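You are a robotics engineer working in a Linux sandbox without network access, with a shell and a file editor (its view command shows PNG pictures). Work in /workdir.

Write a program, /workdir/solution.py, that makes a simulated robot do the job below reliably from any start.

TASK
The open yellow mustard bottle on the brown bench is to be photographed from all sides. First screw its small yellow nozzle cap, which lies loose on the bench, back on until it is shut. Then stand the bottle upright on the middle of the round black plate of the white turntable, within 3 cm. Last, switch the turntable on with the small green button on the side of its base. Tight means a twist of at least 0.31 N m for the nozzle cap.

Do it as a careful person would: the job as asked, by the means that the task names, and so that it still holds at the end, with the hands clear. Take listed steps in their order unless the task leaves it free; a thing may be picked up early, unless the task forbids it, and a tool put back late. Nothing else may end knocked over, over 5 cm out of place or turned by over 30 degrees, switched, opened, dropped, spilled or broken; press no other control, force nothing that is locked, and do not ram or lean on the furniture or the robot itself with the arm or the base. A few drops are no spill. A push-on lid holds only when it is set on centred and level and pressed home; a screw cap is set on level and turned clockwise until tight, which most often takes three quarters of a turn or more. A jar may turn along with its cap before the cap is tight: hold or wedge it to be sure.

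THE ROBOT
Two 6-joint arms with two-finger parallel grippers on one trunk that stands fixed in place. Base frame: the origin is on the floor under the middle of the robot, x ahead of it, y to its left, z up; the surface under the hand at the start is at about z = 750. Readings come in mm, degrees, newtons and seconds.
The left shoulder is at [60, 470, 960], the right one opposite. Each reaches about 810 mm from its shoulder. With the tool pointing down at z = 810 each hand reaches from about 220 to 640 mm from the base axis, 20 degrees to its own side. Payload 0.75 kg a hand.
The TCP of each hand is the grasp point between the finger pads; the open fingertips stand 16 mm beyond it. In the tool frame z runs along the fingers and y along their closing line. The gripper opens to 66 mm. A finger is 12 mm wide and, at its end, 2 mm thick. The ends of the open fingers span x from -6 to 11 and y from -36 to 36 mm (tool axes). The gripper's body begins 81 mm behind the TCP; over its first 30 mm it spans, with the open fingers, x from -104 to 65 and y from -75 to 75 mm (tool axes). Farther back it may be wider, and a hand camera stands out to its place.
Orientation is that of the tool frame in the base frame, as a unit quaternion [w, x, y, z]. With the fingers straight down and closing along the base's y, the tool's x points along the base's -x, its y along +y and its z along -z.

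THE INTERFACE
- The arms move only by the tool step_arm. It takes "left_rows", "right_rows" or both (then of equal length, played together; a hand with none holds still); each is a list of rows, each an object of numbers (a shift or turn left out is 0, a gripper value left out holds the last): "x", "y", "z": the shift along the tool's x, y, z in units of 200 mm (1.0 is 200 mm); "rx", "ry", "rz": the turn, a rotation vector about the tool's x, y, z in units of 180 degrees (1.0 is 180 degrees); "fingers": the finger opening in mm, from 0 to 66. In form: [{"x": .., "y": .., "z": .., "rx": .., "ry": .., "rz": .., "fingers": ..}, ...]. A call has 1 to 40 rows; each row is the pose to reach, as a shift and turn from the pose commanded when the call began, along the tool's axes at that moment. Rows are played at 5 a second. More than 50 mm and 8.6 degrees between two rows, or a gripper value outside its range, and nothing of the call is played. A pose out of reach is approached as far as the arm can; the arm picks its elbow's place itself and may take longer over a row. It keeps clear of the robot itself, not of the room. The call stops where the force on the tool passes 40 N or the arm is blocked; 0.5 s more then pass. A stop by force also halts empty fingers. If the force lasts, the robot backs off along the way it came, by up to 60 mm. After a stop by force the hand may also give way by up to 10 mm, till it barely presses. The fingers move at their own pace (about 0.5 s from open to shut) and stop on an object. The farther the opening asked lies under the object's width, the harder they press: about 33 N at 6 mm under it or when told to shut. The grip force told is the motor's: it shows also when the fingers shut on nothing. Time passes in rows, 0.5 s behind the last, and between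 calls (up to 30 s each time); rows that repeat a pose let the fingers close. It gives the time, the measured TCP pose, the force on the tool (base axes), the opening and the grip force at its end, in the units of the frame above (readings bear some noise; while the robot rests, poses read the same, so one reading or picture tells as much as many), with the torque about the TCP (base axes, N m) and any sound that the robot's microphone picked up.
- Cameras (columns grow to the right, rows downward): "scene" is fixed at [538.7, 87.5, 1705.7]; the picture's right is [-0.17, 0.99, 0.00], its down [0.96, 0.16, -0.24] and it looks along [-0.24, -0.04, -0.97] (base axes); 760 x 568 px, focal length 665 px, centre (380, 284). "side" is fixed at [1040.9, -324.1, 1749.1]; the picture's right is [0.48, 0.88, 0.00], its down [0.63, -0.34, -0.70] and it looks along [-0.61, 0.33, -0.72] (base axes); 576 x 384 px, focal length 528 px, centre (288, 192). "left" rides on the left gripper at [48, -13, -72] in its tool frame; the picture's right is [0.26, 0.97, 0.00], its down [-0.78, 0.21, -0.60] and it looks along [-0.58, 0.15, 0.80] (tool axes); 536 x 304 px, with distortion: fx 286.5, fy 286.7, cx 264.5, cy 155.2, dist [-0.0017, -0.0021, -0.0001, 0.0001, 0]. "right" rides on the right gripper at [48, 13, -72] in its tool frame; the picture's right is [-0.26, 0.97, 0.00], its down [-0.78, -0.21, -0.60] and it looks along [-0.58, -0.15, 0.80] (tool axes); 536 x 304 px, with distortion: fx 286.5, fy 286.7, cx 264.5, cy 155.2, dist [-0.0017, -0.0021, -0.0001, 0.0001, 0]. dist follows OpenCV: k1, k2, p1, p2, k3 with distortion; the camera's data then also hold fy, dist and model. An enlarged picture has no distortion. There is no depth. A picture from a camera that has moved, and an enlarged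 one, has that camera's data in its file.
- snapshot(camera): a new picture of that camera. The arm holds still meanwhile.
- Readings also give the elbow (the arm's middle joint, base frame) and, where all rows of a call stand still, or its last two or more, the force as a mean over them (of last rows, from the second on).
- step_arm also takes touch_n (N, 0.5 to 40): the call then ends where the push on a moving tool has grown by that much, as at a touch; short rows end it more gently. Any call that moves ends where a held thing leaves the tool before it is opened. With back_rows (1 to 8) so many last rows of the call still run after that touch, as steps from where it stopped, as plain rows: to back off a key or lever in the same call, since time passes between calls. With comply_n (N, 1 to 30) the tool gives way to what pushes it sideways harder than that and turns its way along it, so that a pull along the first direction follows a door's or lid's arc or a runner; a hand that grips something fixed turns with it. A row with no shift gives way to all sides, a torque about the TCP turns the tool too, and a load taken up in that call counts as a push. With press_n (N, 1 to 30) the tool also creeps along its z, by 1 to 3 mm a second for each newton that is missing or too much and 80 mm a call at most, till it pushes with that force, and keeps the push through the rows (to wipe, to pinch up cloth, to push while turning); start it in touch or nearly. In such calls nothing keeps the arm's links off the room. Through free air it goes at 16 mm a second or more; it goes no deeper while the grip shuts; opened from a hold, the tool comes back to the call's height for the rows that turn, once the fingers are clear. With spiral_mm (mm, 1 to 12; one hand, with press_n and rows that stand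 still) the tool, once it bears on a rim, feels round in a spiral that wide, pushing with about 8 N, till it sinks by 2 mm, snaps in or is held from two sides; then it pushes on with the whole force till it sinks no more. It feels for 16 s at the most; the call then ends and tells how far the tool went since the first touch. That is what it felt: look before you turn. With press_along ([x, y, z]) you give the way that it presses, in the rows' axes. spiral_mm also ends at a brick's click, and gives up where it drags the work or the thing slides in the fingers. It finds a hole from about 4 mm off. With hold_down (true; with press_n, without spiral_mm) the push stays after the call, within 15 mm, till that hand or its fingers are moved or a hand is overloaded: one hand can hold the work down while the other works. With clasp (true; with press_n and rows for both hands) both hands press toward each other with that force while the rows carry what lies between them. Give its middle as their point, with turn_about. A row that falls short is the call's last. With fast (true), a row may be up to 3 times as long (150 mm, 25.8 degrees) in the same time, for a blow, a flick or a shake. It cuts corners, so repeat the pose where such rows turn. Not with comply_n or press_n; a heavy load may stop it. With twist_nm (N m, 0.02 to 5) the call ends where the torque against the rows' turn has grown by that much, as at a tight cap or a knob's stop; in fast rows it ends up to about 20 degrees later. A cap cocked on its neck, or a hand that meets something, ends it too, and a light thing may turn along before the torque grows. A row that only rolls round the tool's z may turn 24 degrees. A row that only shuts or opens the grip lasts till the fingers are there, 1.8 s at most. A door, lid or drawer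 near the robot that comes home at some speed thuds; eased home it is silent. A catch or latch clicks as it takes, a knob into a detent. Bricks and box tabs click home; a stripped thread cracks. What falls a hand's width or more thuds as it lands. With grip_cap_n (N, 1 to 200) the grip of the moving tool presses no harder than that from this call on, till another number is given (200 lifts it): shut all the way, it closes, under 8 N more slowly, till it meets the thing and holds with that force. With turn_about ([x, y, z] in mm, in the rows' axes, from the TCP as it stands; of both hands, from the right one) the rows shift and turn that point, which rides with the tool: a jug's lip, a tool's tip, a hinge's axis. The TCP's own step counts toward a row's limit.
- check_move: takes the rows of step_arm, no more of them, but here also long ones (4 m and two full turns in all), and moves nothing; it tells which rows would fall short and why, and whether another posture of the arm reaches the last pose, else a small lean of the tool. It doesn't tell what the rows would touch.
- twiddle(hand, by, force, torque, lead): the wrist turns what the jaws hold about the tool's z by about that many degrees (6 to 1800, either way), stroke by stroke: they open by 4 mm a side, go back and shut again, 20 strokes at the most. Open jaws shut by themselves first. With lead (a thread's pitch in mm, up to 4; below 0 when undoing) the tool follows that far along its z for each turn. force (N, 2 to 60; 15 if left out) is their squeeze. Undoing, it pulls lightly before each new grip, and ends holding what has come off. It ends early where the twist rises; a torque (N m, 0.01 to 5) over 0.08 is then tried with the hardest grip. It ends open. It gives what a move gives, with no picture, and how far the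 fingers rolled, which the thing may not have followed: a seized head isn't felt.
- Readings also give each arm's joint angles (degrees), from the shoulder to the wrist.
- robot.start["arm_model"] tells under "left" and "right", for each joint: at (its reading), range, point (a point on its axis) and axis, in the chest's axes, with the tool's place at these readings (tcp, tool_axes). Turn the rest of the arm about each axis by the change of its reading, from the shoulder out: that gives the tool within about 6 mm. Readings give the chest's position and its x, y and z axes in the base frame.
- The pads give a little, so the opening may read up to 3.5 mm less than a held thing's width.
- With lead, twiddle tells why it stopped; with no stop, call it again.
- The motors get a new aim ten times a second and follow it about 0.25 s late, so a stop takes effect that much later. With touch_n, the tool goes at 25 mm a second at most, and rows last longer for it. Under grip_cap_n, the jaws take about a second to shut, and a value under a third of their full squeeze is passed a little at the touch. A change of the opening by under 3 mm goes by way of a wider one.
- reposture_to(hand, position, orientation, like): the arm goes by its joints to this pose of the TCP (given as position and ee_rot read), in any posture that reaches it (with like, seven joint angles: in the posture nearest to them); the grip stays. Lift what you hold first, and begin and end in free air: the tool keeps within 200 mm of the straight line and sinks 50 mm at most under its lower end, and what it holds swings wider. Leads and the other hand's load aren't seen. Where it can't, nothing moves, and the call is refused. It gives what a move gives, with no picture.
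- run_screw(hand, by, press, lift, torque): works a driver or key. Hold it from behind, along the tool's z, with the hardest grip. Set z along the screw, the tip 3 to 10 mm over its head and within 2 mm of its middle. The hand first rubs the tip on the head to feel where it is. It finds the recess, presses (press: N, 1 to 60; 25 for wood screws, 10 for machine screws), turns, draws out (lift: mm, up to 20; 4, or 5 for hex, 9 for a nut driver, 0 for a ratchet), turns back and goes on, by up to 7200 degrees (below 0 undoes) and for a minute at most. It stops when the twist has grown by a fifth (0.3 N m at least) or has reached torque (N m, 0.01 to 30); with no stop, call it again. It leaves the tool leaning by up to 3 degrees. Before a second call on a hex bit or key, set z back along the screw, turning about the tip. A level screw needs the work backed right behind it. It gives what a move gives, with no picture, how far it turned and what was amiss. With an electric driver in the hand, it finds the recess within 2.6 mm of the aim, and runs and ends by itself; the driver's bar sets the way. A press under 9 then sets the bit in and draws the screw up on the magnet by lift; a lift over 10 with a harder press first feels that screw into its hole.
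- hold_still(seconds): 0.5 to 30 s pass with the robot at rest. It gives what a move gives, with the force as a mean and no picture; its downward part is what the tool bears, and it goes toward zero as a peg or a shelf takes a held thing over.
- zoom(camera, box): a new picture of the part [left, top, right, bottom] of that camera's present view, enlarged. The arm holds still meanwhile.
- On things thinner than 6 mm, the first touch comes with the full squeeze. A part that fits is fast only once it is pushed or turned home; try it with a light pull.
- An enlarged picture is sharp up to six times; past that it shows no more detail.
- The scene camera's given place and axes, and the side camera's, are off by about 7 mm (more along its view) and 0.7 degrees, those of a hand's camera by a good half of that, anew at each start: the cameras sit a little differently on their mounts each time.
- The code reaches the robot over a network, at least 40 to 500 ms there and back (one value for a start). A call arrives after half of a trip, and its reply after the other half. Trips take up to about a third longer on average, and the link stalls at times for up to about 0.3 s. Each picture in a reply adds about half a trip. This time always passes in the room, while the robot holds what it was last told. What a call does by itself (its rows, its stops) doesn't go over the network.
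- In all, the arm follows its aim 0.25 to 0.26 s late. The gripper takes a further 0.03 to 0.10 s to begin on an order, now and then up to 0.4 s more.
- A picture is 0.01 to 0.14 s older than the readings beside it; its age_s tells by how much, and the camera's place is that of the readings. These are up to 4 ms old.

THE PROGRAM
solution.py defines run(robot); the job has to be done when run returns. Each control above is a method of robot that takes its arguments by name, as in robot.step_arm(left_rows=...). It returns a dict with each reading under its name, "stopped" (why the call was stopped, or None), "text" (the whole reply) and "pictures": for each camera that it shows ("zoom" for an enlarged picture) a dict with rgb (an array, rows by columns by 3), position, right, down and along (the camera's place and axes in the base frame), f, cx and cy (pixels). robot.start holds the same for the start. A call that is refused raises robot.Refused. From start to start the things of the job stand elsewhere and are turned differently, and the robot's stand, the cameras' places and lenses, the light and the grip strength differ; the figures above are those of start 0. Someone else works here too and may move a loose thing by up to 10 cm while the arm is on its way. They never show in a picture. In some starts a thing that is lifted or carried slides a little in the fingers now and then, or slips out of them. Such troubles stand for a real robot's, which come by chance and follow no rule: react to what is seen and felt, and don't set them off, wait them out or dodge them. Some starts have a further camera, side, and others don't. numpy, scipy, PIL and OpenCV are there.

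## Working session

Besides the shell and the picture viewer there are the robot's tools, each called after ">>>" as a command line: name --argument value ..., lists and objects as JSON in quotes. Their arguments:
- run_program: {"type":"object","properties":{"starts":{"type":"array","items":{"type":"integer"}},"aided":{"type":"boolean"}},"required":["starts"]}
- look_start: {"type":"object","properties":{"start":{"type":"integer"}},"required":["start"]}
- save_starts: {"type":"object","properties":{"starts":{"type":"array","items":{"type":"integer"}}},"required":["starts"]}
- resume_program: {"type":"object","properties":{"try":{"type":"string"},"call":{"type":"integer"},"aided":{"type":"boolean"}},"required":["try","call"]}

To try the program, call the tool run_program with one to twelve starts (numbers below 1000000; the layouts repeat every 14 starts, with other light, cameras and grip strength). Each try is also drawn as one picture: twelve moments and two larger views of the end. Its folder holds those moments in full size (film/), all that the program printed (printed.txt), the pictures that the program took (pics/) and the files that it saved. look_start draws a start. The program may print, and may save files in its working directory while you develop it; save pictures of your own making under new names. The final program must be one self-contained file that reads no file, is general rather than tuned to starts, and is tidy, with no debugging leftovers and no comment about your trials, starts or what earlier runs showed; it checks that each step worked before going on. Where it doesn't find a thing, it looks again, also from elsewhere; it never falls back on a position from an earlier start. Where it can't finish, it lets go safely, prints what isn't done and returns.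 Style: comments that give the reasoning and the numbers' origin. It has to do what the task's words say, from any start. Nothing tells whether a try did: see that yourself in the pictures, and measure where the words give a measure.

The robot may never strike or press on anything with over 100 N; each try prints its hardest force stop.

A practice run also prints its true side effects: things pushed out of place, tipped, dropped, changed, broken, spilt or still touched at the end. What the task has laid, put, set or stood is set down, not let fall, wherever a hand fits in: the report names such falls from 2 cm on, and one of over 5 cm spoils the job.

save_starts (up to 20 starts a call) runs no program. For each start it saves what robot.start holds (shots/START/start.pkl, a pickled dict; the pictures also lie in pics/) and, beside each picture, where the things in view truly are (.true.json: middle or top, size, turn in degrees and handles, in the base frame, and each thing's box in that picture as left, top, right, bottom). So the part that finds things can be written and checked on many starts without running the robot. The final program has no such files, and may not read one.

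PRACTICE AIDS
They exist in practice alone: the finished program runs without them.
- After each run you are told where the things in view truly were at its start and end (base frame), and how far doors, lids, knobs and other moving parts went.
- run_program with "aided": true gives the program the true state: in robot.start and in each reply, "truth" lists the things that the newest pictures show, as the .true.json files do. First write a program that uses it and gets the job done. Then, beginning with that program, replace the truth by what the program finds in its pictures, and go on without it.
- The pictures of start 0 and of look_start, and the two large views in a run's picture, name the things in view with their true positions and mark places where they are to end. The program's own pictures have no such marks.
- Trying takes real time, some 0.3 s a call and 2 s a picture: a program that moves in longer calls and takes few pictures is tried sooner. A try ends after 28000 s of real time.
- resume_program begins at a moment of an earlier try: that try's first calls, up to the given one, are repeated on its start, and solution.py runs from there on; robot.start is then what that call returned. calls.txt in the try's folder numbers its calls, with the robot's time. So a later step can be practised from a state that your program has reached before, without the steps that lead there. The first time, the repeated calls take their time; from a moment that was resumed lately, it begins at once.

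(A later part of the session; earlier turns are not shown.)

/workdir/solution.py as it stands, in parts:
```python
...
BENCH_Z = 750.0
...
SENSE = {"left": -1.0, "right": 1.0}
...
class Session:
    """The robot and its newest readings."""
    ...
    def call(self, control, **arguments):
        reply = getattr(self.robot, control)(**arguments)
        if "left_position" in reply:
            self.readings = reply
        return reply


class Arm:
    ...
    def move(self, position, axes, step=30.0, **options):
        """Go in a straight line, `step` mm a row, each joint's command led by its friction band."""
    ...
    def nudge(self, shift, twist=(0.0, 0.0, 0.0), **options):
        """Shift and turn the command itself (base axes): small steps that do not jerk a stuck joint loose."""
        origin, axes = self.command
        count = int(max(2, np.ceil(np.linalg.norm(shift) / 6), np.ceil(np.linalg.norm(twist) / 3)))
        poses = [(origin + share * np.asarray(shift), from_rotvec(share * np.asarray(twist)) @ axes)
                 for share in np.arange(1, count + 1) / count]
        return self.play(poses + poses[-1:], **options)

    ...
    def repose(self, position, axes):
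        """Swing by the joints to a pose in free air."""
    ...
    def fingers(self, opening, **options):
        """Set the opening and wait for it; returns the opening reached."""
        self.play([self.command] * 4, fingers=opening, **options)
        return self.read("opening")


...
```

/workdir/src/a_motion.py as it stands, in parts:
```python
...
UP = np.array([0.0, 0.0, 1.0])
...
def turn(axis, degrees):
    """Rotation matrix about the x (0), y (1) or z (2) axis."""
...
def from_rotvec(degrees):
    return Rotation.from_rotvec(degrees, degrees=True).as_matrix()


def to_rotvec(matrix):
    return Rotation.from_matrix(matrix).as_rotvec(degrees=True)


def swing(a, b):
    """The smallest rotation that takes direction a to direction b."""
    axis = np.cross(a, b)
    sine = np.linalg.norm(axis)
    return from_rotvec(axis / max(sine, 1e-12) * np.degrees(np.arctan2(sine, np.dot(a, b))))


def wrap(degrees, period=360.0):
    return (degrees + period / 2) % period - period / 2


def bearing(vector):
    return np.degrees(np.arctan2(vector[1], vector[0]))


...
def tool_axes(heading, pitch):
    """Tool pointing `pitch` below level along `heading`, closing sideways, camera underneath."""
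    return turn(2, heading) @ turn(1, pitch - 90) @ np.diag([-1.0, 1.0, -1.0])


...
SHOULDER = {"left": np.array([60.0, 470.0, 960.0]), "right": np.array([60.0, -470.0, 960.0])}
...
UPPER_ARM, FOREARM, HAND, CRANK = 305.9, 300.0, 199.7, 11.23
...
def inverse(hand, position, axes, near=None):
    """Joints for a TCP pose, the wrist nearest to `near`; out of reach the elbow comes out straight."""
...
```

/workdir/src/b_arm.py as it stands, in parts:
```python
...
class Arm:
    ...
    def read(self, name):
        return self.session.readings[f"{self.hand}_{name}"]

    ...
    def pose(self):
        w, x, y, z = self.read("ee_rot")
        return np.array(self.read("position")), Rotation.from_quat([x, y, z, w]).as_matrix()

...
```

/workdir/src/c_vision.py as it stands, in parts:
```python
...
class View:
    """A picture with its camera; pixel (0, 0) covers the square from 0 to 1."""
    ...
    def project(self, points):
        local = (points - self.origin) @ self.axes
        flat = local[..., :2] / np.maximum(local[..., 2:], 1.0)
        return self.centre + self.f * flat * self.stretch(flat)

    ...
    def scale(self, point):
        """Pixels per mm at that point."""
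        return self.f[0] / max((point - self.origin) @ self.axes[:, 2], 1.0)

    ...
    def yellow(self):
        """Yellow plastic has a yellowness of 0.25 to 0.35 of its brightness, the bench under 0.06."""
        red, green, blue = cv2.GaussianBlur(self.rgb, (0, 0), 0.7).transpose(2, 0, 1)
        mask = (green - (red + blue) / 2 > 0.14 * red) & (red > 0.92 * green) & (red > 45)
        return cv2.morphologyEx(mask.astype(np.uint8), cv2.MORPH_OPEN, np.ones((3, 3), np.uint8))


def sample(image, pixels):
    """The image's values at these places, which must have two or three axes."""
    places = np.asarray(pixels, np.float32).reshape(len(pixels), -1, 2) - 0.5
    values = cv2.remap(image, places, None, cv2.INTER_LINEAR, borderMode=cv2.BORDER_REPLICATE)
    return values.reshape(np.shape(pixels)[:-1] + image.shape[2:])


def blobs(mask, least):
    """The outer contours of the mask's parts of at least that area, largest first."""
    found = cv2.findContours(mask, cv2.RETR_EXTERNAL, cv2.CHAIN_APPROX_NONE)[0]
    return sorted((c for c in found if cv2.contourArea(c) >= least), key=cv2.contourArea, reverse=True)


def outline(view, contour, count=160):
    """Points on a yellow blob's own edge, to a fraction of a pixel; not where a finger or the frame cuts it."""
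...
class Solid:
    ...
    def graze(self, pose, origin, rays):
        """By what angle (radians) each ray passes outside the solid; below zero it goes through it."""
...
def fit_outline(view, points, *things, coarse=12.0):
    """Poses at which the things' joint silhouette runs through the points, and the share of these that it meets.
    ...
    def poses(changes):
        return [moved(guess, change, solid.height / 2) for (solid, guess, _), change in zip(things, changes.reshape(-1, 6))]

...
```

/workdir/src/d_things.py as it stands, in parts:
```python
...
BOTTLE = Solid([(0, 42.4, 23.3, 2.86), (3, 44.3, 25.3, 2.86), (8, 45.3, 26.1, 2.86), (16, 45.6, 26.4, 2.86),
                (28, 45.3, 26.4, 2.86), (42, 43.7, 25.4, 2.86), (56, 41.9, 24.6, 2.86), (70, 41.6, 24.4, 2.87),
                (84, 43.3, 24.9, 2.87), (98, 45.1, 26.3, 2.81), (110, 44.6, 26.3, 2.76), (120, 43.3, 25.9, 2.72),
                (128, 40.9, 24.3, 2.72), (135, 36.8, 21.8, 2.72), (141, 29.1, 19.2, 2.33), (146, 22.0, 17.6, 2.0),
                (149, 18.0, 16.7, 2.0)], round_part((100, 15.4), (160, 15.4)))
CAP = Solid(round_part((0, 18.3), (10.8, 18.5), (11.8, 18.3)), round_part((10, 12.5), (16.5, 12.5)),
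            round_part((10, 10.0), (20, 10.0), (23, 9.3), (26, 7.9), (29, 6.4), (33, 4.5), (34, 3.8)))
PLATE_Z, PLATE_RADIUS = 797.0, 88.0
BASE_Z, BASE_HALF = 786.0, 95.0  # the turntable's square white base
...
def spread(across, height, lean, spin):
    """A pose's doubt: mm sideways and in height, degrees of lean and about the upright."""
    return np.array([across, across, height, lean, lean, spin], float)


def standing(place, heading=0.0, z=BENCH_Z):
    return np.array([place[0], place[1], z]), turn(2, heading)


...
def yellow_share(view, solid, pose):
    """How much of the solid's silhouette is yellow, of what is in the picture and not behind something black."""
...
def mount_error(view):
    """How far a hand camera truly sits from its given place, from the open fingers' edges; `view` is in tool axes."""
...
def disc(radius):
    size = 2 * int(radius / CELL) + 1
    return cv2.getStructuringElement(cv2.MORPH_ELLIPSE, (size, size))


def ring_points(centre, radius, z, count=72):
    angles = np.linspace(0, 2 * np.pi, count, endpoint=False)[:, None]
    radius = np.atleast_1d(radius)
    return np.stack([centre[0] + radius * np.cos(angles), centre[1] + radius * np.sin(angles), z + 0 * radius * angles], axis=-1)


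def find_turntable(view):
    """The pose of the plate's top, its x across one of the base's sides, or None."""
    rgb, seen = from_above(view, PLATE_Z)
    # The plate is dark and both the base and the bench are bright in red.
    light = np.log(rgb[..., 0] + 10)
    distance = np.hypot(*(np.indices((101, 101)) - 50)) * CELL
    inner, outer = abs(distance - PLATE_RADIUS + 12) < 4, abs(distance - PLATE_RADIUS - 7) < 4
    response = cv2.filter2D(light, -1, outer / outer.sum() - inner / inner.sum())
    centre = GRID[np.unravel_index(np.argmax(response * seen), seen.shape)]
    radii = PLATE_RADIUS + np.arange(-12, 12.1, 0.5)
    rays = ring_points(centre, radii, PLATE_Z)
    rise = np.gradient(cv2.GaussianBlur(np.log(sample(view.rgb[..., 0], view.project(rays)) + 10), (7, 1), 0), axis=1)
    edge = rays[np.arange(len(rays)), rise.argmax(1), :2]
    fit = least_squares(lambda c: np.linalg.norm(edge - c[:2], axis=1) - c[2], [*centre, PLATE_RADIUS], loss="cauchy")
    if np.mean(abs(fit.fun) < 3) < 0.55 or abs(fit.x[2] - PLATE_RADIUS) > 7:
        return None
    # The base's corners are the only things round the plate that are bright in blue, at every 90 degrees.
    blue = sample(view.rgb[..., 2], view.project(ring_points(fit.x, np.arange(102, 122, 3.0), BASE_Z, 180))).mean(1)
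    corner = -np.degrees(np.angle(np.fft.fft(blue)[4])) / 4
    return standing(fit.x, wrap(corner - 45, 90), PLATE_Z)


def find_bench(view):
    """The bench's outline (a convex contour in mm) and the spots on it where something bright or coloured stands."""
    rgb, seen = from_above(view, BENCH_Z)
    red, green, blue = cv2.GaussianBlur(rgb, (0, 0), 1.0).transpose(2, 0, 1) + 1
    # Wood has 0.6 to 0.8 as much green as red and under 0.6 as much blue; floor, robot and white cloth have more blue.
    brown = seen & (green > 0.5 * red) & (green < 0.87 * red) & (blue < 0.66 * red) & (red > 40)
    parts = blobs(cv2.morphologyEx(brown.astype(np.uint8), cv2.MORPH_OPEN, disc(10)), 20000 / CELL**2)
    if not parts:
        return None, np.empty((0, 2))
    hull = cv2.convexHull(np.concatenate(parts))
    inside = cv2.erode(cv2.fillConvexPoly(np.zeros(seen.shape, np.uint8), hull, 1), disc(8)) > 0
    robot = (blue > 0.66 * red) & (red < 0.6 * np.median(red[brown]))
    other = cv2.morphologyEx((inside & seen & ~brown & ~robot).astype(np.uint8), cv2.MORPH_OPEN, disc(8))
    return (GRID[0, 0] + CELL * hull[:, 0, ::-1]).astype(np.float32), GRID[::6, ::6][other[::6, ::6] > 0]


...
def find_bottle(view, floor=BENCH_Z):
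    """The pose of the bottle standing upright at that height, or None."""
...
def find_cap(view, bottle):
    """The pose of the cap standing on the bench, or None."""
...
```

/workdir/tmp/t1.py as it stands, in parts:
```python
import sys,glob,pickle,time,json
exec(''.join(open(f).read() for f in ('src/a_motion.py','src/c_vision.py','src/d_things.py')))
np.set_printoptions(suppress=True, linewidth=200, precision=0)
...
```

View /workdir/tmp/v.png

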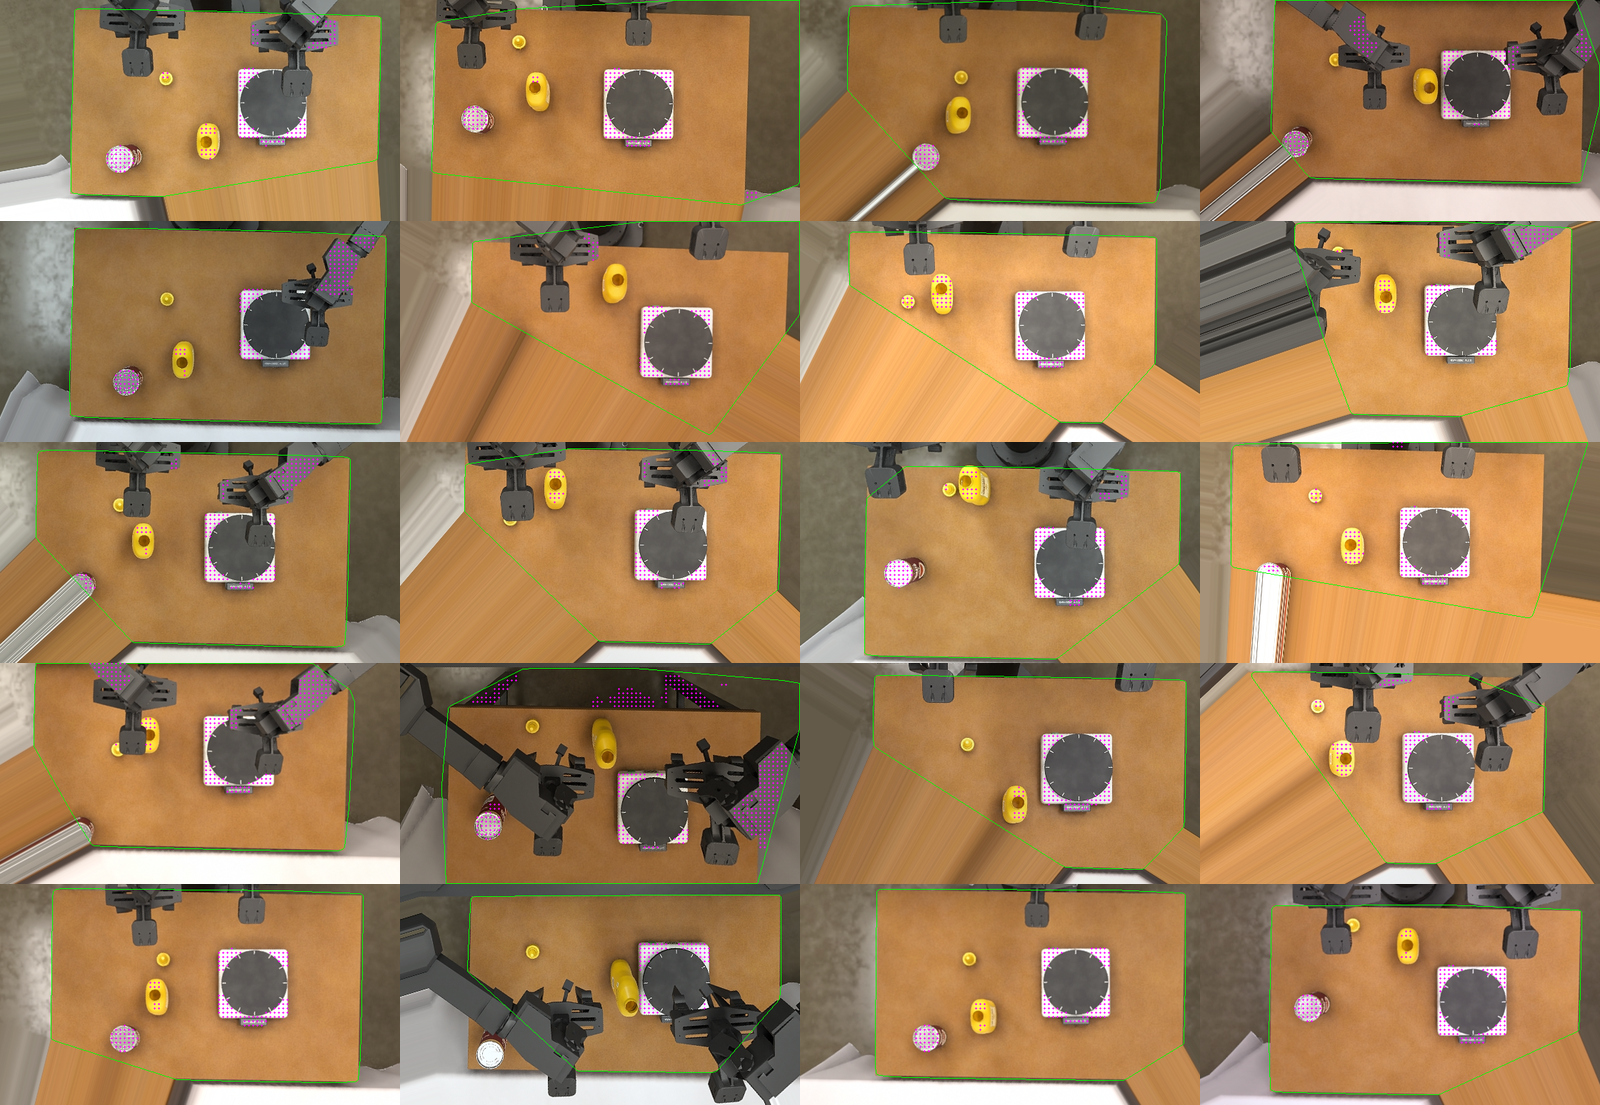

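```bash
cd /workdir && python3 - <<'EOF'
s=open('src/d_things.py').read()
s=s.replace('''    blue = sample(view.rgb[..., 2], view.project(ring_points(fit.x, np.arange(102, 122, 3.0), BASE_Z, 180))).mean(1)
    corner = -np.degrees(np.angle(np.fft.fft(blue)[4])) / 4
    return standing(fit.x, wrap(corner - 45, 90), PLATE_Z)
''','''    blue = sample(view.rgb[..., 2], view.project(ring_points(fit.x, np.arange(102, 122, 3.0), BASE_Z, 180))).mean(1)
    waves = np.fft.fft(blue)
    if abs(waves[4]) < 0.12 * abs(waves[0]):
        return None
    return standing(fit.x, wrap(-np.degrees(np.angle(waves[4])) / 4 - 45, 90), PLATE_Z)
''')
s=s.replace('''    brown = seen & (green > 0.5 * red) & (green < 0.87 * red) & (blue < 0.66 * red) & (red > 40)
    parts''','''    brown = seen & (green > 0.5 * red) & (green < 0.87 * red) & (blue < 0.66 * red) & (red > 40)
    if brown.any():  # in warm light the floor passes for brown too, but the bench is most of it
        brown &= blue / red < np.percentile((blue / red)[brown], 35) + 0.11
    parts''')
s=s.replace('''    robot = (blue > 0.66 * red) & (red < 0.6 * np.median(red[brown]))
    other = cv2.morphologyEx((inside & seen & ~brown & ~robot).astype(np.uint8), cv2.MORPH_OPEN, disc(8))
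''','''    other = cv2.morphologyEx((inside & seen & ~brown).astype(np.uint8), cv2.MORPH_OPEN, disc(8))
''').replace("the spots on it where something bright or coloured stands","the spots of it that something hides")
open('src/d_things.py','w').write(s)
EOF
cat > src/e_plan.py <<'EOF'


# ---------------------------------------------------------------- planning

# The joints' ranges of the arm model, the elbow's from where the arm is straight.
RANGES = np.array([(-175, 175), (-104, 70), (CRANK, 178), (-175, 175), (-105, 126), (-175, 175)], float)
# The open hand as balls (tool x, y, z, radius): fingers, rail, camera, the bracket on its back, wrist.
HAND_BALLS = np.array([(4, 35, 10, 6), (4, -35, 10, 6), (4, 41, -20, 12), (4, -41, -20, 12), (4, 46, -52, 20),
                       (4, -46, -52, 20), (0, 56, -96, 23), (0, -56, -96, 23), (0, 0, -100, 30), (52, 0, -72, 22),
                       (-55, 0, -100, 22), (-92, 0, -105, 24), (0, 0, -150, 38), (0, 0, -200, 42)], float)
BOTTLE_BALLS = np.array([(x, 0, z, 27) for x in (-19, 19) for z in (22, 70, 115)], float)
PLATFORM_X, PLATFORM_Z = 175.0, 830.0  # the front edge of the robot's own platform, measured in the scene pictures
CLUTTER_Z = 870.0  # things of no known height are taken to be 12 cm high
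TRAVEL_Z = 1060.0  # a swing sinks 50 mm at most and the hand reaches 70 mm under the TCP: this clears the bottle
AMPLE = 45.0  # more margin than this (mm) is no better: hand and scene camera together are off by up to so much

GRIP_Z = 84.0  # the bottle's waist, where it is 5 mm narrower than above and below
HOLD_PITCH = 10.0  # so flat, the holding hand's bracket stays under and outside the other hand's camera
LOOK_BACK, LOOK_UP = 130.0, 35.0
CAP_GRIP = np.array([1.5, 0.0, 18.0])  # the cap's foot in tool axes: between the pads, 2 mm beyond the fingertips


def shifted(pose, shift):
    return pose[0] + shift, pose[1]


def aloft(pose, z=TRAVEL_Z):
    return np.r_[pose[0][:2], max(z, pose[0][2])], pose[1]


def backed(pose, back, up=0.0):
    """A hand's pose drawn back on the level, to the side its camera looks from, and raised."""
    ahead = np.cross(pose[1][:, 1], UP)
    return shifted(pose, up * UP - back * ahead / np.linalg.norm(ahead))


def facing(thing, heading):
    """The same upright thing, with its x turned to that heading about its own axis."""
    return thing[0], swing(UP, thing[1][:, 2]) @ turn(2, heading)


def heading_of(pose):
    """The heading of a thing's x, or of a hand that closes sideways."""
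    return bearing(pose[1][:, 1]) - 90


def bottle_grip(bottle, pitch):
    """The hand's pose across the bottle's narrow width, coming along the bottle's x."""
    axes = bottle[1] @ tool_axes(0, pitch)
    return bottle[0] + GRIP_Z * bottle[1][:, 2] + 4 * axes[:, 2], axes


def cap_grip(cap):
    axes = cap[1] @ tool_axes(0, 90)
    return cap[0] - axes @ CAP_GRIP, axes


def way_in(grip):
    look = backed(grip, LOOK_BACK, LOOK_UP)
    return [aloft(look), look, backed(grip, 70), grip]


def cap_way_in(grip):
    look = backed(grip, 60, 130)
    return [aloft(look), look, backed(grip, 45, 35), shifted(grip, 20 * UP), grip]


def placed(balls, pose):
    return np.c_[pose[0] + balls[:, :3] @ pose[1].T, balls[:, 3]]


def clearance(balls, posts):
    """The least gap between the balls and the upright posts (x, y, top, radius) or the robot's platform."""
    aside = np.linalg.norm(balls[:, None, :2] - posts[:, :2], axis=2) - posts[:, 3]
    gaps = np.hypot(np.maximum(aside, 0), np.maximum(balls[:, 2:3] - posts[:, 2], 0)).min(1, initial=np.inf)
    platform = np.hypot(np.maximum(balls[:, 0] - PLATFORM_X, 0), np.maximum(balls[:, 2] - PLATFORM_Z, 0))
    return (np.minimum(gaps, platform) - balls[:, 3]).min()


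def ease(hand, poses, posts, load=None, beat=-np.inf):
    """The least margin, of reach, joint range and room, along straight moves through these poses.

    A degree counts as 2 mm. `load` is balls in tool axes; the answer comes early once it is no more than `beat`.
    """
    balls = HAND_BALLS if load is None else np.r_[HAND_BALLS, load]
    least, q = AMPLE, None
    for (start, start_axes), (end, end_axes) in zip(poses[:1] + poses, poses):
        twist = to_rotvec(end_axes @ start_axes.T)
        count = 1 + int(max(np.linalg.norm(end - start) / 45, np.linalg.norm(twist) / 15))
        for share in np.arange(1, count + 1) / count:
            position, axes = start + share * (end - start), from_rotvec(share * twist) @ start_axes
            q = inverse(hand, position, axes, q)
            reach = UPPER_ARM + FOREARM - np.linalg.norm(position - HAND * axes[:, 2] - SHOULDER[hand])
            # A straight wrist is avoided like a joint's end: the forearm has to whirl round there.
            joints = min((q - RANGES[:, 0]).min(), (RANGES[:, 1] - q).min(), abs(q[4]))
            least = min(least, reach, 2 * joints, clearance(placed(balls, (position, axes)), posts))
            if least <= beat:
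                return least
    return least


def best(options, margin):
    """The first option of the greatest margin(option, beat), and that margin."""
    choice, most = None, -np.inf
    for option in options:
        value = margin(option, most)
        if value > most:
            choice, most = option, value
    return choice, most


def fan(heading, step, widest):
    """Headings to either side of one, nearest first."""
    return sorted(heading + np.arange(-widest, widest + 1, step), key=lambda h: abs(h - heading))


class Layout:
    """What stands where, as the cameras saw it from afar; None for a thing that was not found."""

    def __init__(self):
        self.bottle = self.cap = self.plate = self.bench = None
        self.clutter = np.empty((0, 2))

    def posts(self, bottle=None, cap=None):
        """The turntable and the clutter as posts, with the bottle and the cap if their poses are given."""
        posts = [(x, y, CLUTTER_Z, 10) for x, y in self.clutter]
        if self.plate is not None:
            posts.append((*self.plate[0][:2], PLATE_Z, PLATE_RADIUS))
            posts += [(*(self.plate[0] + self.plate[1] @ (x, y, 0))[:2], BASE_Z, 42) for x in (-58, 58) for y in (-58, 58)]
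        if bottle is not None:
            posts += [(*(bottle[0] + x * bottle[1][:, 0])[:2], bottle[0][2] + BOTTLE.height, 27) for x in (-19, 19)]
        if cap is not None:
            posts.append((*cap[0][:2], cap[0][2] + CAP.height, 19))
        return np.array(posts).reshape(-1, 4)

    def cap_pick(self, bottle):
        """The cap's pose, turned as the right hand best takes it, and the margin."""
        posts = self.posts(bottle)
        options = [facing(self.cap, h) for h in fan(bearing(self.cap[0] - SHOULDER["right"]), 25, 125)]
        return best(options, lambda cap, beat: ease("right", cap_way_in(cap_grip(cap))[::-1], posts, beat=beat))

    def workplace(self, bottle, beat=-np.inf):
        """The margin for the left hand to hold the bottle there, coming along its x, while the right works over it."""
        over = cap_grip(facing(shifted(bottle, 235 * UP), heading_of(bottle) + 90))
        foot = min(cv2.pointPolygonTest(self.bench, tuple(map(float, ball[:2])), True) - 27
                   for ball in placed(BOTTLE_BALLS[::3], bottle))
        least = min(foot, ease("right", [over], self.posts(), beat=beat))
        if least > beat:
            least = min(least, ease("left", way_in(bottle_grip(bottle, HOLD_PITCH))[::-1], self.posts(), beat=beat))
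        return least

    def ends(self):
        """The bottle's pose with its x toward either end."""
        return [facing(self.bottle, heading_of(self.bottle) + flip) for flip in (0, 180)]

    def move_for(self, goals):
        """The easiest way to carry the bottle to one of the goals (pose, margin): hand, pitch, from, to and lift."""
        others, everything = self.posts(cap=self.cap), self.posts(self.bottle, self.cap)
        grips = [(hand, pitch, start, min(ease(hand, way_in(grip)[:2], everything), ease(hand, way_in(grip)[1:], others)))
                 for hand in ("right", "left") for pitch in (55, 40, 25, 10) for start in self.ends()
                 for grip in [bottle_grip(start, pitch)]]

        def margin(option, beat):
            (hand, pitch, start, grip_margin), (goal, goal_margin), lift = option
            least = min(grip_margin, goal_margin) - lift / 10  # carried low, it falls less far if it slips
            if least <= beat:
                return least
            first, last = bottle_grip(start, pitch), bottle_grip(goal, pitch)
            balls = placed(BOTTLE_BALLS, start)
            load = np.c_[(balls[:, :3] - first[0]) @ first[1], balls[:, 3]]
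            beat += lift / 10
            way = ease(hand, [shifted(first, lift * UP), shifted(last, lift * UP), last], others, load, beat)
            if way > beat:
                way = min(way, ease(hand, way_in(last)[::-1], others, beat=beat))
            return min(least, way - lift / 10)

        grips.sort(key=lambda grip: -grip[3])
        goals = [(facing(goal, heading_of(goal) + flip), value) for goal, value in goals for flip in (0, 180)]
        option, value = best([(grip, goal, lift) for grip in grips for goal in goals for lift in (30, 70, 140)], margin)
        (hand, pitch, start, _), (goal, _), lift = option
        return (hand, pitch, start, goal, lift), value + lift / 10

    def workplaces(self):
        """The best places for the bottle, as (pose, margin), the cap's pick and the bottle's own room included."""
        found = []
        for x in np.arange(280, 521, 20):
            for y in np.arange(-260, 61, 20):
                radial = bearing([x, y] - SHOULDER["left"][:2])
                bottle, value = best([standing((x, y), h) for h in fan(radial, 15, 30)], self.workplace)
                if value > 10:
                    room = clearance(placed(BOTTLE_BALLS, bottle), self.posts(cap=self.cap))
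                    found.append((bottle, min(value, room, self.cap_pick(bottle)[1])))
        return sorted(found, key=lambda place: (-place[1], np.linalg.norm(place[0][0] - self.bottle[0])))[:40]
EOF
cat > tmp/t2.py <<'EOF'
import sys,glob,pickle,time,json
exec(''.join(open(f).read() for f in ('src/a_motion.py','src/c_vision.py','src/d_things.py','src/e_plan.py')))
np.set_printoptions(suppress=True, linewidth=200, precision=0)
T=pickle.load(open('tmp/layouts.pkl','rb'))
for s in range(14):
    L=Layout(); t=T[s]; L.bottle=standing(t['mustard bottle']); L.cap=standing(t['nozzle cap']); L.plate=standing(t['turntable plate'],0,797)
    c=t['nozzle cap'][:2]+[220,-100]; L.clutter=np.array([c+[x,y] for x in range(-36,49,12) for y in range(-48,37,12)])
    x0=250 if s in (5,10) else 215
    L.bench=np.array([[x0,-400],[720,-400],[720,400],[x0,400]],np.float32)
    t0=time.time(); W=L.workplaces(); t1=time.time(); (hand,pitch,a,b,lift),v=L.move_for(W)
    print(s,'B',L.bottle[0][:2],'C',L.cap[0][:2],'P',L.plate[0][:2],f'nW {len(W)} {W[0][1]:.0f}..{W[-1][1]:.0f}',hand,pitch,f'{heading_of(a):.0f} ->',b[0][:2],f'{wrap(heading_of(b)):.0f} lift {lift} m {v:.0f}  t {t1-t0:.1f} {time.time()-t1:.1f}')
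EOF
python3 tmp/t2.py
```

```text
0 B [573.  27.] C [400. -98.] P [470. 200.] nW 40 36..-5 left 25 0 -> [280. -20.] -96 lift 30 m 19  t 2.0 0.1
1 B [ 444. -171.] C [ 299. -230.] P [470. 100.] nW 40 37..19 right 55 0 -> [320. -60.] 101 lift 70 m 37  t 1.8 0.1
2 B [ 510. -114.] C [ 400. -100.] P [470. 150.] nW 40 36..-5 right 55 0 -> [280.   0.] 85 lift 70 m 31  t 2.0 0.1
3 B [420.  56.] C [ 350. -188.] P [420. 200.] nW 40 31..3 left 55 0 -> [380. -60.] -59 lift 30 m 25  t 1.8 0.1
4 B [563. -51.] C [400. -99.] P [470. 200.] nW 40 36..-5 right 55 0 -> [280.   0.] 85 lift 30 m 21  t 2.0 0.1
5 B [370.  26.] C [ 308. -130.] P [520. 200.] nW 40 24..-11 right 55 0 -> [300.   0.] 87 lift 30 m 22  t 1.7 0.1
6 B [ 389. -147.] C [ 400. -245.] P [470. 150.] nW 40 41..24 right 55 0 -> [320. -80.] 100 lift 70 m 35  t 1.7 0.1
7 B [391. -55.] C [ 287. -180.] P [470. 150.] nW 40 37..16 right 55 0 -> [340. -40.] 104 lift 30 m 34  t 1.8 0.1
8 B [ 453. -168.] C [ 353. -230.] P [470. 100.] nW 40 38..18 right 55 0 -> [320. -80.] 100 lift 70 m 38  t 1.8 0.1
9 B [ 327. -112.] C [ 400. -235.] P [470. 200.] nW 40 44..22 right 55 0 -> [340. -60.] 103 lift 30 m 8  t 1.8 0.0
10 B [316. -46.] C [ 319. -130.] P [520. 200.] nW 40 22..-15 right 55 0 -> [300.   0.] 87 lift 30 m 8  t 1.7 0.0
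11 B [ 484. -122.] C [ 341. -230.] P [470. 100.] nW 40 38..17 right 55 0 -> [320. -80.] 100 lift 70 m 38  t 1.8 0.1
12 B [ 378. -150.] C [ 417. -230.] P [420. 100.] nW 40 28..2 right 55 0 -> [ 300. -160.] 96 lift 70 m 28  t 1.7 0.1
13 B [377.  12.] C [ 351. -180.] P [570. 150.] nW 40 41..0 right 55 0 -> [300. -20.] 86 lift 30 m 30  t 1.8 0.0
```

```bash
cd /workdir && python3 - <<'EOF'
s=open('src/e_plan.py').read()
s=s.replace("GRIP_Z = 84.0  # the bottle's waist, where it is 5 mm narrower than above and below\n","")
s=s.replace('''    axes = bottle[1] @ tool_axes(0, pitch)
    return bottle[0] + GRIP_Z * bottle[1][:, 2] + 4 * axes[:, 2], axes
''','''    axes = bottle[1] @ tool_axes(0, pitch)
    height = np.interp(pitch, (25, 55), (84, 104))  # at the waist; higher for a steep hand, whose body must clear the neck
    return bottle[0] + height * bottle[1][:, 2] + 4 * axes[:, 2], axes
''')
s=s.replace("for pitch in (55, 40, 25, 10)","for pitch in (55, 70, 40, 25, 10)").replace("np.arange(280, 521, 20)","np.arange(290, 521, 20)")
open('src/e_plan.py','w').write(s)
EOF
python3 tmp/t2.py | cut -c1-20,50-
cat > src/f_hand.py <<'EOF'


# ---------------------------------------------------------------- a hand with its camera

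OPEN = 66.0


class Setback(Exception):
    """A step did not work; the hands let go and the job goes on from a fresh look."""


def composed(outer, inner):
    return outer[0] + outer[1] @ inner[0], outer[1] @ inner[1]


def inverted(pose):
    return -pose[0] @ pose[1], pose[1].T


class Hand(Arm):
    """An arm steered by its own camera.

    The motors' readings are off by centimetres and degrees, but by nearly the same over a short way. So a thing is
    located in the frame of the readings, and located again at every step toward it.
    """

    def __init__(self, session, hand):
        super().__init__(session, hand)
        self.mount = np.zeros(3)

    def look(self):
        picture = self.session.call("snapshot", camera=self.hand)["pictures"][self.hand]
        return View(picture, self.pose[1] @ self.mount)

    def calibrate(self):
        view, (position, axes) = self.look(), self.pose
        view.origin, view.axes = (view.origin - position) @ axes, axes.T @ view.axes
        self.mount += mount_error(view)

    def go(self, pose, **options):
        stopped = self.move(*pose, **options)
        dmove(self, pose, stopped)  # DEV
        if stopped:
            raise Setback(f"the {self.hand} arm was stopped: {stopped}")

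    def swing_to(self, pose):
        """To a pose at travel height, by way of the same height."""
        if self.pose[0][2] < TRAVEL_Z - 25:
            self.go(aloft(self.pose))
        try:
            stopped = self.repose(*pose)
        except self.session.robot.Refused as refusal:
            stopped = str(refusal)
        dmove(self, pose, stopped)  # DEV
        if stopped:
            raise Setback(f"the {self.hand} arm could not swing over: {stopped}")

    def park(self):
        """Beside the bench, out of every fixed camera's way."""
        side = -SENSE[self.hand]
        pose = np.array([260.0, 520.0 * side, TRAVEL_Z + 20]), tool_axes(15 * side, 90)
        if np.linalg.norm(self.pose[0] - pose[0]) > 60:
            self.swing_to(pose)

    def steer(self, aim, within, degrees, tries=6):
        """Correct the pose until aim(), which looks, asks for less than `within` (mm, tool axes) and those degrees."""
        for attempt in range(tries + 1):
            position, axes = aim()
            at, at_axes = self.pose
            miss, twist = (position - at) @ at_axes, to_rotvec(axes @ at_axes.T)
            dlog("     steer", miss, twist @ at_axes)  # DEV
            if (abs(miss) <= within).all() and np.linalg.norm(twist) <= degrees:
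                return True
            if attempt == tries:
                return False
            if np.linalg.norm(miss) > 8:
                self.go((position, axes))
            else:
                # What is nearly right is left alone, so that the sticky shoulder is not jerked loose for it.
                self.nudge(at_axes @ np.where(abs(miss) > 0.5 * np.asarray(within), miss, 0), twist)

    def touch_down(self, most, push=12.0):
        """Sink until the command is `push` mm farther under the reading than it was in free air; False if it never is."""
        free = self.pose[0][2] - self.command[0][2]
        for _ in range(int((most + push) / 6) + 1):
            stopped = self.nudge(-6 * UP)
            dlog("     down", self.pose[0], round(self.pose[0][2] - self.command[0][2] - free, 1), self.read("contact_force"), self.lag, stopped or "")  # DEV
            if stopped or self.pose[0][2] - self.command[0][2] > free + push:
                return not (stopped and "left the tool" in stopped)
        return False

    def locate(self, solid, guess, doubt, view=None):
        """The pose of a yellow thing near `guess`, or of the likeliest blob elsewhere if somebody has moved it."""
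        view = view or self.look()
        middle, found = solid.middle(guess), []
        size = (solid.radius * view.scale(middle)) ** 2
        for blob in blobs(view.yellow(), 0.15 * size)[:3]:
            points, ray = outline(view, blob), view.rays(blob[:, 0].mean(0))
            if len(points) < 25:
                continue
            on_ray = view.origin + ray * np.linalg.norm(middle - view.origin)
            for start in (guess, shifted(guess, on_ray - middle)):
                (pose,), share = fit_outline(view, points, (solid, start, doubt), coarse=solid.radius / 7)
                sound = pose[1][2, 2] > np.cos(np.radians(15)) and abs(pose[0][2] - guess[0][2]) < 50
                if sound and share > 0.5 and yellow_share(view, solid, pose) > 0.7:
                    found.append((share, pose))
        dfit(view, solid, found)  # DEV
        if not found:
            raise Setback(f"the {self.hand} camera does not find the {'cap' if solid is CAP else 'bottle'}")
        return max(found, key=lambda fit: fit[0])[1]
EOF
cat > src/g_job.py <<'EOF'


# ---------------------------------------------------------------- the job

class Job:
    def __init__(self, robot):
        self.session = Session(robot)
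        self.hands = {name: Hand(self.session, name) for name in ("left", "right")}
        self.left, self.right = self.hands.values()

    def fixed_view(self, camera):
        return View(self.session.call("snapshot", camera=camera)["pictures"][camera])

    def park(self):
        for hand in (self.right, self.left):
            hand.park()

    def survey(self):
        self.park()
        layout = Layout()
        view = self.fixed_view("scene")
        layout.bottle = find_bottle(view)
        layout.cap = find_cap(view, layout.bottle)
        layout.plate = find_turntable(view)
        layout.bench, spots = find_bench(view)
        rays = view.rays(view.project(np.c_[spots, np.full(len(spots), BENCH_Z)]))
        keep = np.linalg.norm(spots - layout.plate[0][:2], axis=1) > 165
        for solid, pose in ((BOTTLE, layout.bottle), (CAP, layout.cap)):
            keep &= solid.graze(pose, view.origin, rays) > 0.012
        layout.clutter = spots[keep]
        dlog("survey", layout.bottle[0], round(heading_of(layout.bottle)), layout.cap[0], layout.plate[0], len(layout.clutter))  # DEV
        return layout

    def grasp_bottle(self, hand, bottle, pitch):
        """Close the hand on the bottle, coming along its x; returns its pose in the frame of the hand's readings."""
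        high, look = way_in(bottle_grip(bottle, pitch))[:2]
        hand.swing_to(high)
        hand.go(look)
        bottle = hand.locate(BOTTLE, bottle, spread(30, 15, 4, 5))

        def aim(back, up):
            nonlocal bottle
            bottle = hand.locate(BOTTLE, bottle, spread(6, 6, 2, 3))
            return backed(bottle_grip(bottle, pitch), back, up)

        hand.go(backed(bottle_grip(bottle, pitch), 100, 10))
        hand.go(aim(70, 0))
        if not hand.steer(lambda: aim(70, 0), (8, 2, 8), 2.5):
            raise Setback("the hand does not line up with the bottle")
        hand.go(bottle_grip(bottle, pitch), step=12)
        dtruth(self.session, "before closing")  # DEV
        opening = hand.fingers(0)
        dtruth(self.session, f"closed {opening}")  # DEV
        if not 43 < opening < 58:
            raise Setback("the fingers did not close on the bottle")
        return bottle

    def relocate(self, layout):
        (name, pitch, start, goal, lift), margin = layout.move_for(layout.workplaces())
        dlog("relocate", name, pitch, goal[0], round(heading_of(goal)), lift, round(margin))  # DEV
        hand = self.hands[name]
        seen = self.grasp_bottle(hand, start, pitch)
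        grip = hand.pose
        spin = turn(2, heading_of(goal) - heading_of(start))
        end = seen[0] + goal[0] - start[0] + spin @ (grip[0] - seen[0]), spin @ grip[1]
        hand.go(shifted(grip, lift * UP), step=12)
        dtruth(self.session, "lifted")  # DEV
        hand.go(shifted(end, lift * UP), step=20)
        dtruth(self.session, "carried")  # DEV
        hand.go(shifted(end, 12 * UP), step=8)
        hand.touch_down(50)
        dtruth(self.session, "down")  # DEV
        hand.fingers(OPEN)
        dtruth(self.session, "open")  # DEV
        hand.go(backed(hand.pose, 100, 5), step=15)
        dtruth(self.session, "back")  # DEV

    def grasp_cap(self, cap):
        hand = self.right
        high, look = cap_way_in(cap_grip(cap))[:2]
        heading = heading_of(cap)
        hand.swing_to(high)
        hand.go(look)
        cap = hand.locate(CAP, cap, spread(30, 15, 3, 0.1))

        def aim(back, up):
            nonlocal cap
            cap = facing(hand.locate(CAP, cap, spread(6, 6, 3, 0.1)), heading)
            return backed(cap_grip(cap), back, up)

        hand.go(backed(cap_grip(cap), 45, 40))
        hand.go(aim(0, 22), step=15)
        hand.go(aim(0, 0), step=8)
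        hand.steer(lambda: aim(0, 0), (1.5, 2.5, 2.2), 1.5)
        opening = hand.fingers(0)
        dtruth(self.session, f"closed {opening}")  # DEV
        held = composed(inverted(hand.pose), cap)
        hand.go(shifted(hand.pose, 40 * UP), step=10)
        held = composed(inverted(hand.pose), hand.locate(CAP, composed(hand.pose, held), spread(3, 3, 3, 0.1)))
        dlog("in hand", held[0], held[1][:, 2] * 57)  # DEV
        return held


def run(robot):
    job = Job(robot)
    dstart(job)  # DEV
    job.park()
    for hand in job.hands.values():
        hand.calibrate()
        dlog("mount", hand.mount)  # DEV
    job.relocate(job.survey())
    layout = job.survey()
    cap, margin = layout.cap_pick(layout.bottle)
    bottle, margin2 = best(layout.ends(), layout.workplace)
    dlog("margins", round(margin), round(margin2), round(heading_of(cap)))  # DEV
    held = job.grasp_cap(cap)
    job.right.go(aloft(job.right.pose))
    job.grasp_bottle(job.left, bottle, HOLD_PITCH)
EOF
cat > src/dev.py <<'EOF'


# ---- dev helpers
import pickle
from PIL import Image
np.set_printoptions(suppress=True, linewidth=200, precision=1)
DEV = {'n': 0, 'log': open('log.txt', 'w', buffering=1), 'calls': 0}
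def dlog(*a): print(f"[{DEV['calls']}]", *a, file=DEV['log'])
def dstart(job):
    s = job.session; DEV['aided'] = 'truth' in s.robot.start; call = s.call
    def counted(control, **k):
        o = call(control, **k); DEV['calls'] += 1
        ex = [l for l in o['text'].split('\n') if l.strip() and not l.startswith(('left', 'right', 'chest', 'time', 'truth', 'It is', 'picture'))]
        if ex and control != 'snapshot' and control != 'zoom': dlog('   TEXT', control, ' | '.join(ex)[:300])
        if 'pictures' in o and o['pictures']: DEV['last'] = o
        return o
    s.call = counted
def dmove(a, pose, stopped):
    dlog('   mv', a.hand[0], a.pose[0], 'err', a.pose[0] - pose[0], to_rotvec(a.pose[1] @ pose[1].T), 'q', np.round(a.joints).astype(int), stopped or '')
def dtruth(s, tag, show=('nozzle cap', 'mustard bottle')):
    if not DEV['aided']: return dlog('  ', tag)
    T = {}
    for cam in ('side', 'scene', 'right'):
        if cam in s.robot.start['pictures'] or cam != 'side':
            try: o = s.call('snapshot', camera=cam)
            except Exception: continue
            for t in o.get('truth') or []: T.setdefault(t['name'], t)
            if all(n in T for n in show): break
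    dlog('   T', tag, ' | '.join(f"{n[:3]} {T[n]['centre']} y{T[n]['yaw']} t{T[n]['tilt']}" for n in show if n in T)); return T
def ddraw(view, things, name):
    im = view.rgb.astype(np.uint8).copy(); a = np.radians(np.arange(0, 360, 8))
    for solid, pose in things:
        for part in solid.parts:
            for z, l, w, p in part.T[[0, len(part.T) // 2, -1]]:
                c, sn = np.cos(a), np.sin(a); P = np.c_[l * np.sign(c) * abs(c) ** (2 / p), w * np.sign(sn) * abs(sn) ** (2 / p), 0 * a + z]
                for u in view.project(pose[0] + P @ pose[1].T): cv2.circle(im, tuple(np.clip(u, -999, 9999).astype(int).tolist()), 0, (0, 0, 255))
    Image.fromarray(im).save(name)
def dfit(view, solid, found):
    n = DEV['calls']; b = max(found, key=lambda f: f[0]) if found else None
    ddraw(view, [(solid, b[1])] if b else [], f'f{n:03d}.png')
    pickle.dump({'pic': DEV['last']['pictures'], 'origin': view.origin}, open(f'f{n:03d}.pkl', 'wb'))
    dlog('    fit', 'cap' if solid is CAP else 'bottle', [round(float(f[0]), 2) for f in found], *((b[1][0], 'up', b[1][1][:2, 2] * 57.3, 'hd', round(heading_of(b[1]))) if b else ()))
EOF
cat > build.sh <<'EOF'
#!/bin/bash
# ./build.sh [final | extra.py]
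cd /workdir
if [ "$1" = final ]; then cat src/[a-z]_*.py | grep -v '# DEV$' > solution.py
else cat src/[a-z]_*.py src/dev.py $1 > solution.py; fi
python3 -m py_compile solution.py && wc -l solution.py; rm -rf __pycache__
EOF
chmod +x build.sh; ./build.sh
```

```text
0 B [573.  27.] C [4 36..-11 left 25 0 -> [290. -20.] -95 lift 30 m 19  t 1.9 0.1
1 B [ 444. -171.] C W 40 35..16 right 70 0 -> [ 370. -100.] 119 lift 30 m 35  t 1.7 0.1
2 B [ 510. -114.] C W 40 35..-12 right 70 0 -> [290. -20.] 85 lift 70 m 31  t 1.9 0.1
3 B [420.  56.] C [ 40 30..-0 left 55 0 -> [370. -60.] -60 lift 30 m 28  t 1.7 0.0
4 B [563. -51.] C [4 36..-12 right 55 0 -> [310.   0.] 88 lift 30 m 20  t 1.9 0.1
5 B [370.  26.] C [ 40 26..-5 left 55 0 -> [ 430. -100.] -72 lift 30 m 26  t 1.7 0.1
6 B [ 389. -147.] C W 40 43..24 right 70 0 -> [330. -80.] 101 lift 30 m 43  t 1.7 0.1
7 B [391. -55.] C [ 40 37..12 right 55 0 -> [330. -40.] 103 lift 30 m 37  t 1.8 0.1
8 B [ 453. -168.] C W 40 36..14 right 70 0 -> [ 290. -100.] 82 lift 30 m 36  t 1.7 0.1
9 B [ 327. -112.] C W 40 45..20 right 70 0 -> [330. -60.] 102 lift 30 m 44  t 1.7 0.1
10 B [316. -46.] C [ 40 22..-10 right 70 0 -> [310.   0.] 88 lift 30 m 20  t 1.7 0.1
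11 B [ 484. -122.] CnW 40 36..14 right 70 0 -> [ 290. -100.] 82 lift 30 m 36  t 1.7 0.1
12 B [ 378. -150.] CnW 40 26..-7 right 70 0 -> [ 290. -160.] 95 lift 30 m 26  t 1.6 0.1
13 B [377.  12.] C [ 40 45..-2 left 55 0 -> [290. -40.] -96 lift 30 m 45  t 1.8 0.1
1023 solution.py
```

>>> run_program --starts '[7,2]' --aided true

```text
start 7: the program crashed; ended at 55 s after 42 calls; force stops 0; side effects: none; picture: runs/013_start7/film.png
truly, at the start (base frame, mm): mustard bottle middle [391.0, -55.0, 830.0], turned 180.0 degrees; photo turntable top [470.0, 150.0, 797.0], turned 0.0 degrees; turntable button middle [373.0, 92.0, 769.0], slid to -0.0 (shut 0.0, open 2.0); nozzle cap middle [287.0, -180.0, 767.0], turned 180.0 degrees; turntable plate middle [470.0, 150.0, 793.0], turned to -0.0 degrees (shut 0.0, open 90.0); soup can middle [507.0, -280.0, 801.0], turned 180.0 degrees; photo turntable middle [470.0, 150.0, 768.0], turned -90.0 degrees; battery pack middle [576.0, 150.0, 769.0], turned -90.0 degrees
truly, at the end (base frame, mm): mustard bottle middle [406.0, -61.0, 830.0], turned -52.0 degrees; photo turntable top [470.0, 150.0, 797.0], turned 0.0 degrees; turntable button middle [373.0, 92.0, 769.0], slid to -0.0 (shut 0.0, open 2.0); nozzle cap middle [287.0, -180.0, 767.0], turned 180.0 degrees; turntable plate middle [470.0, 150.0, 793.0], turned to -0.0 degrees (shut 0.0, open 90.0); photo turntable middle [470.0, 150.0, 768.0], turned -90.0 degrees
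truly, parts that move: turntable button slides from 0 (shut) to 2 (open) mm: -0 at the start, -0 to -0 on the way, -0 at the end; turntable plate turns from 0 (shut) to 90 (open) degrees: -0 at the start, -0 to -0 on the way, -0 at the end
Traceback (most recent call last):
  File "solution.py", line 979, in run
    held = job.grasp_cap(cap)
  File "solution.py", line 947, in grasp_cap
    cap = hand.locate(CAP, cap, spread(30, 15, 3, 0.1))
  File "solution.py", line 862, in locate
    raise Setback(f"the {self.hand} camera does not find the {'cap' if solid is CAP else 'bottle'}")
<run_path>.Setback: the right camera does not find the cap

start 2: the program crashed; ended at 24 s after 21 calls; force stops 0; side effects: mustard bottle is still touched; picture: runs/013_start2/film.png
truly, at the start (base frame, mm): mustard bottle middle [510.0, -114.0, 830.0], turned 180.0 degrees; photo turntable top [470.0, 150.0, 797.0], turned 0.0 degrees; turntable button middle [373.0, 92.0, 769.0], slid to -0.0 (shut 0.0, open 2.0); nozzle cap middle [400.0, -100.0, 767.0], turned 180.0 degrees; turntable plate middle [470.0, 150.0, 793.0], turned to -0.0 degrees (shut 0.0, open 90.0); photo turntable middle [470.0, 150.0, 768.0], turned -90.0 degrees; soup can middle [620.0, -200.0, 801.0], turned 180.0 degrees; battery pack middle [576.0, 150.0, 769.0], turned -90.0 degrees
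truly, at the end (base frame, mm): mustard bottle middle [418.0, -91.0, 835.0], turned -124.0 degrees; photo turntable top [470.0, 150.0, 797.0], turned 0.0 degrees; turntable button middle [373.0, 92.0, 769.0], slid to -0.0 (shut 0.0, open 2.0); nozzle cap middle [383.0, -97.0, 767.0], turned 171.0 degrees; turntable plate middle [470.0, 150.0, 793.0], turned to -0.0 degrees (shut 0.0, open 90.0); soup can middle [620.0, -200.0, 801.0], turned 180.0 degrees; photo turntable middle [470.0, 150.0, 768.0], turned -90.0 degrees; battery pack middle [576.0, 150.0, 769.0], turned -90.0 degrees
truly, parts that move: turntable button slides from 0 (shut) to 2 (open) mm: -0 at the start, -0 to -0 on the way, -0 at the end; turntable plate turns from 0 (shut) to 90 (open) degrees: -0 at the start, -0 to -0 on the way, -0 at the end
Traceback (most recent call last):
  File "solution.py", line 974, in run
    job.relocate(job.survey())
    ~~~~~~~~~~~~^^^^^^^^^^^^^^
  File "solution.py", line 931, in relocate
    hand.go(shifted(end, lift * UP), step=20)
    ~~~~~~~^^^^^^^^^^^^^^^^^^^^^^^^^^^^^^^^^^
  File "solution.py", line 797, in go
    raise Setback(f"the {self.hand} arm was stopped: {stopped}")
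<run_path>.Setback: the right arm was stopped: stopped in row 10 (right hand): the held thing left the tool; the commanded pose is now the measured one
```

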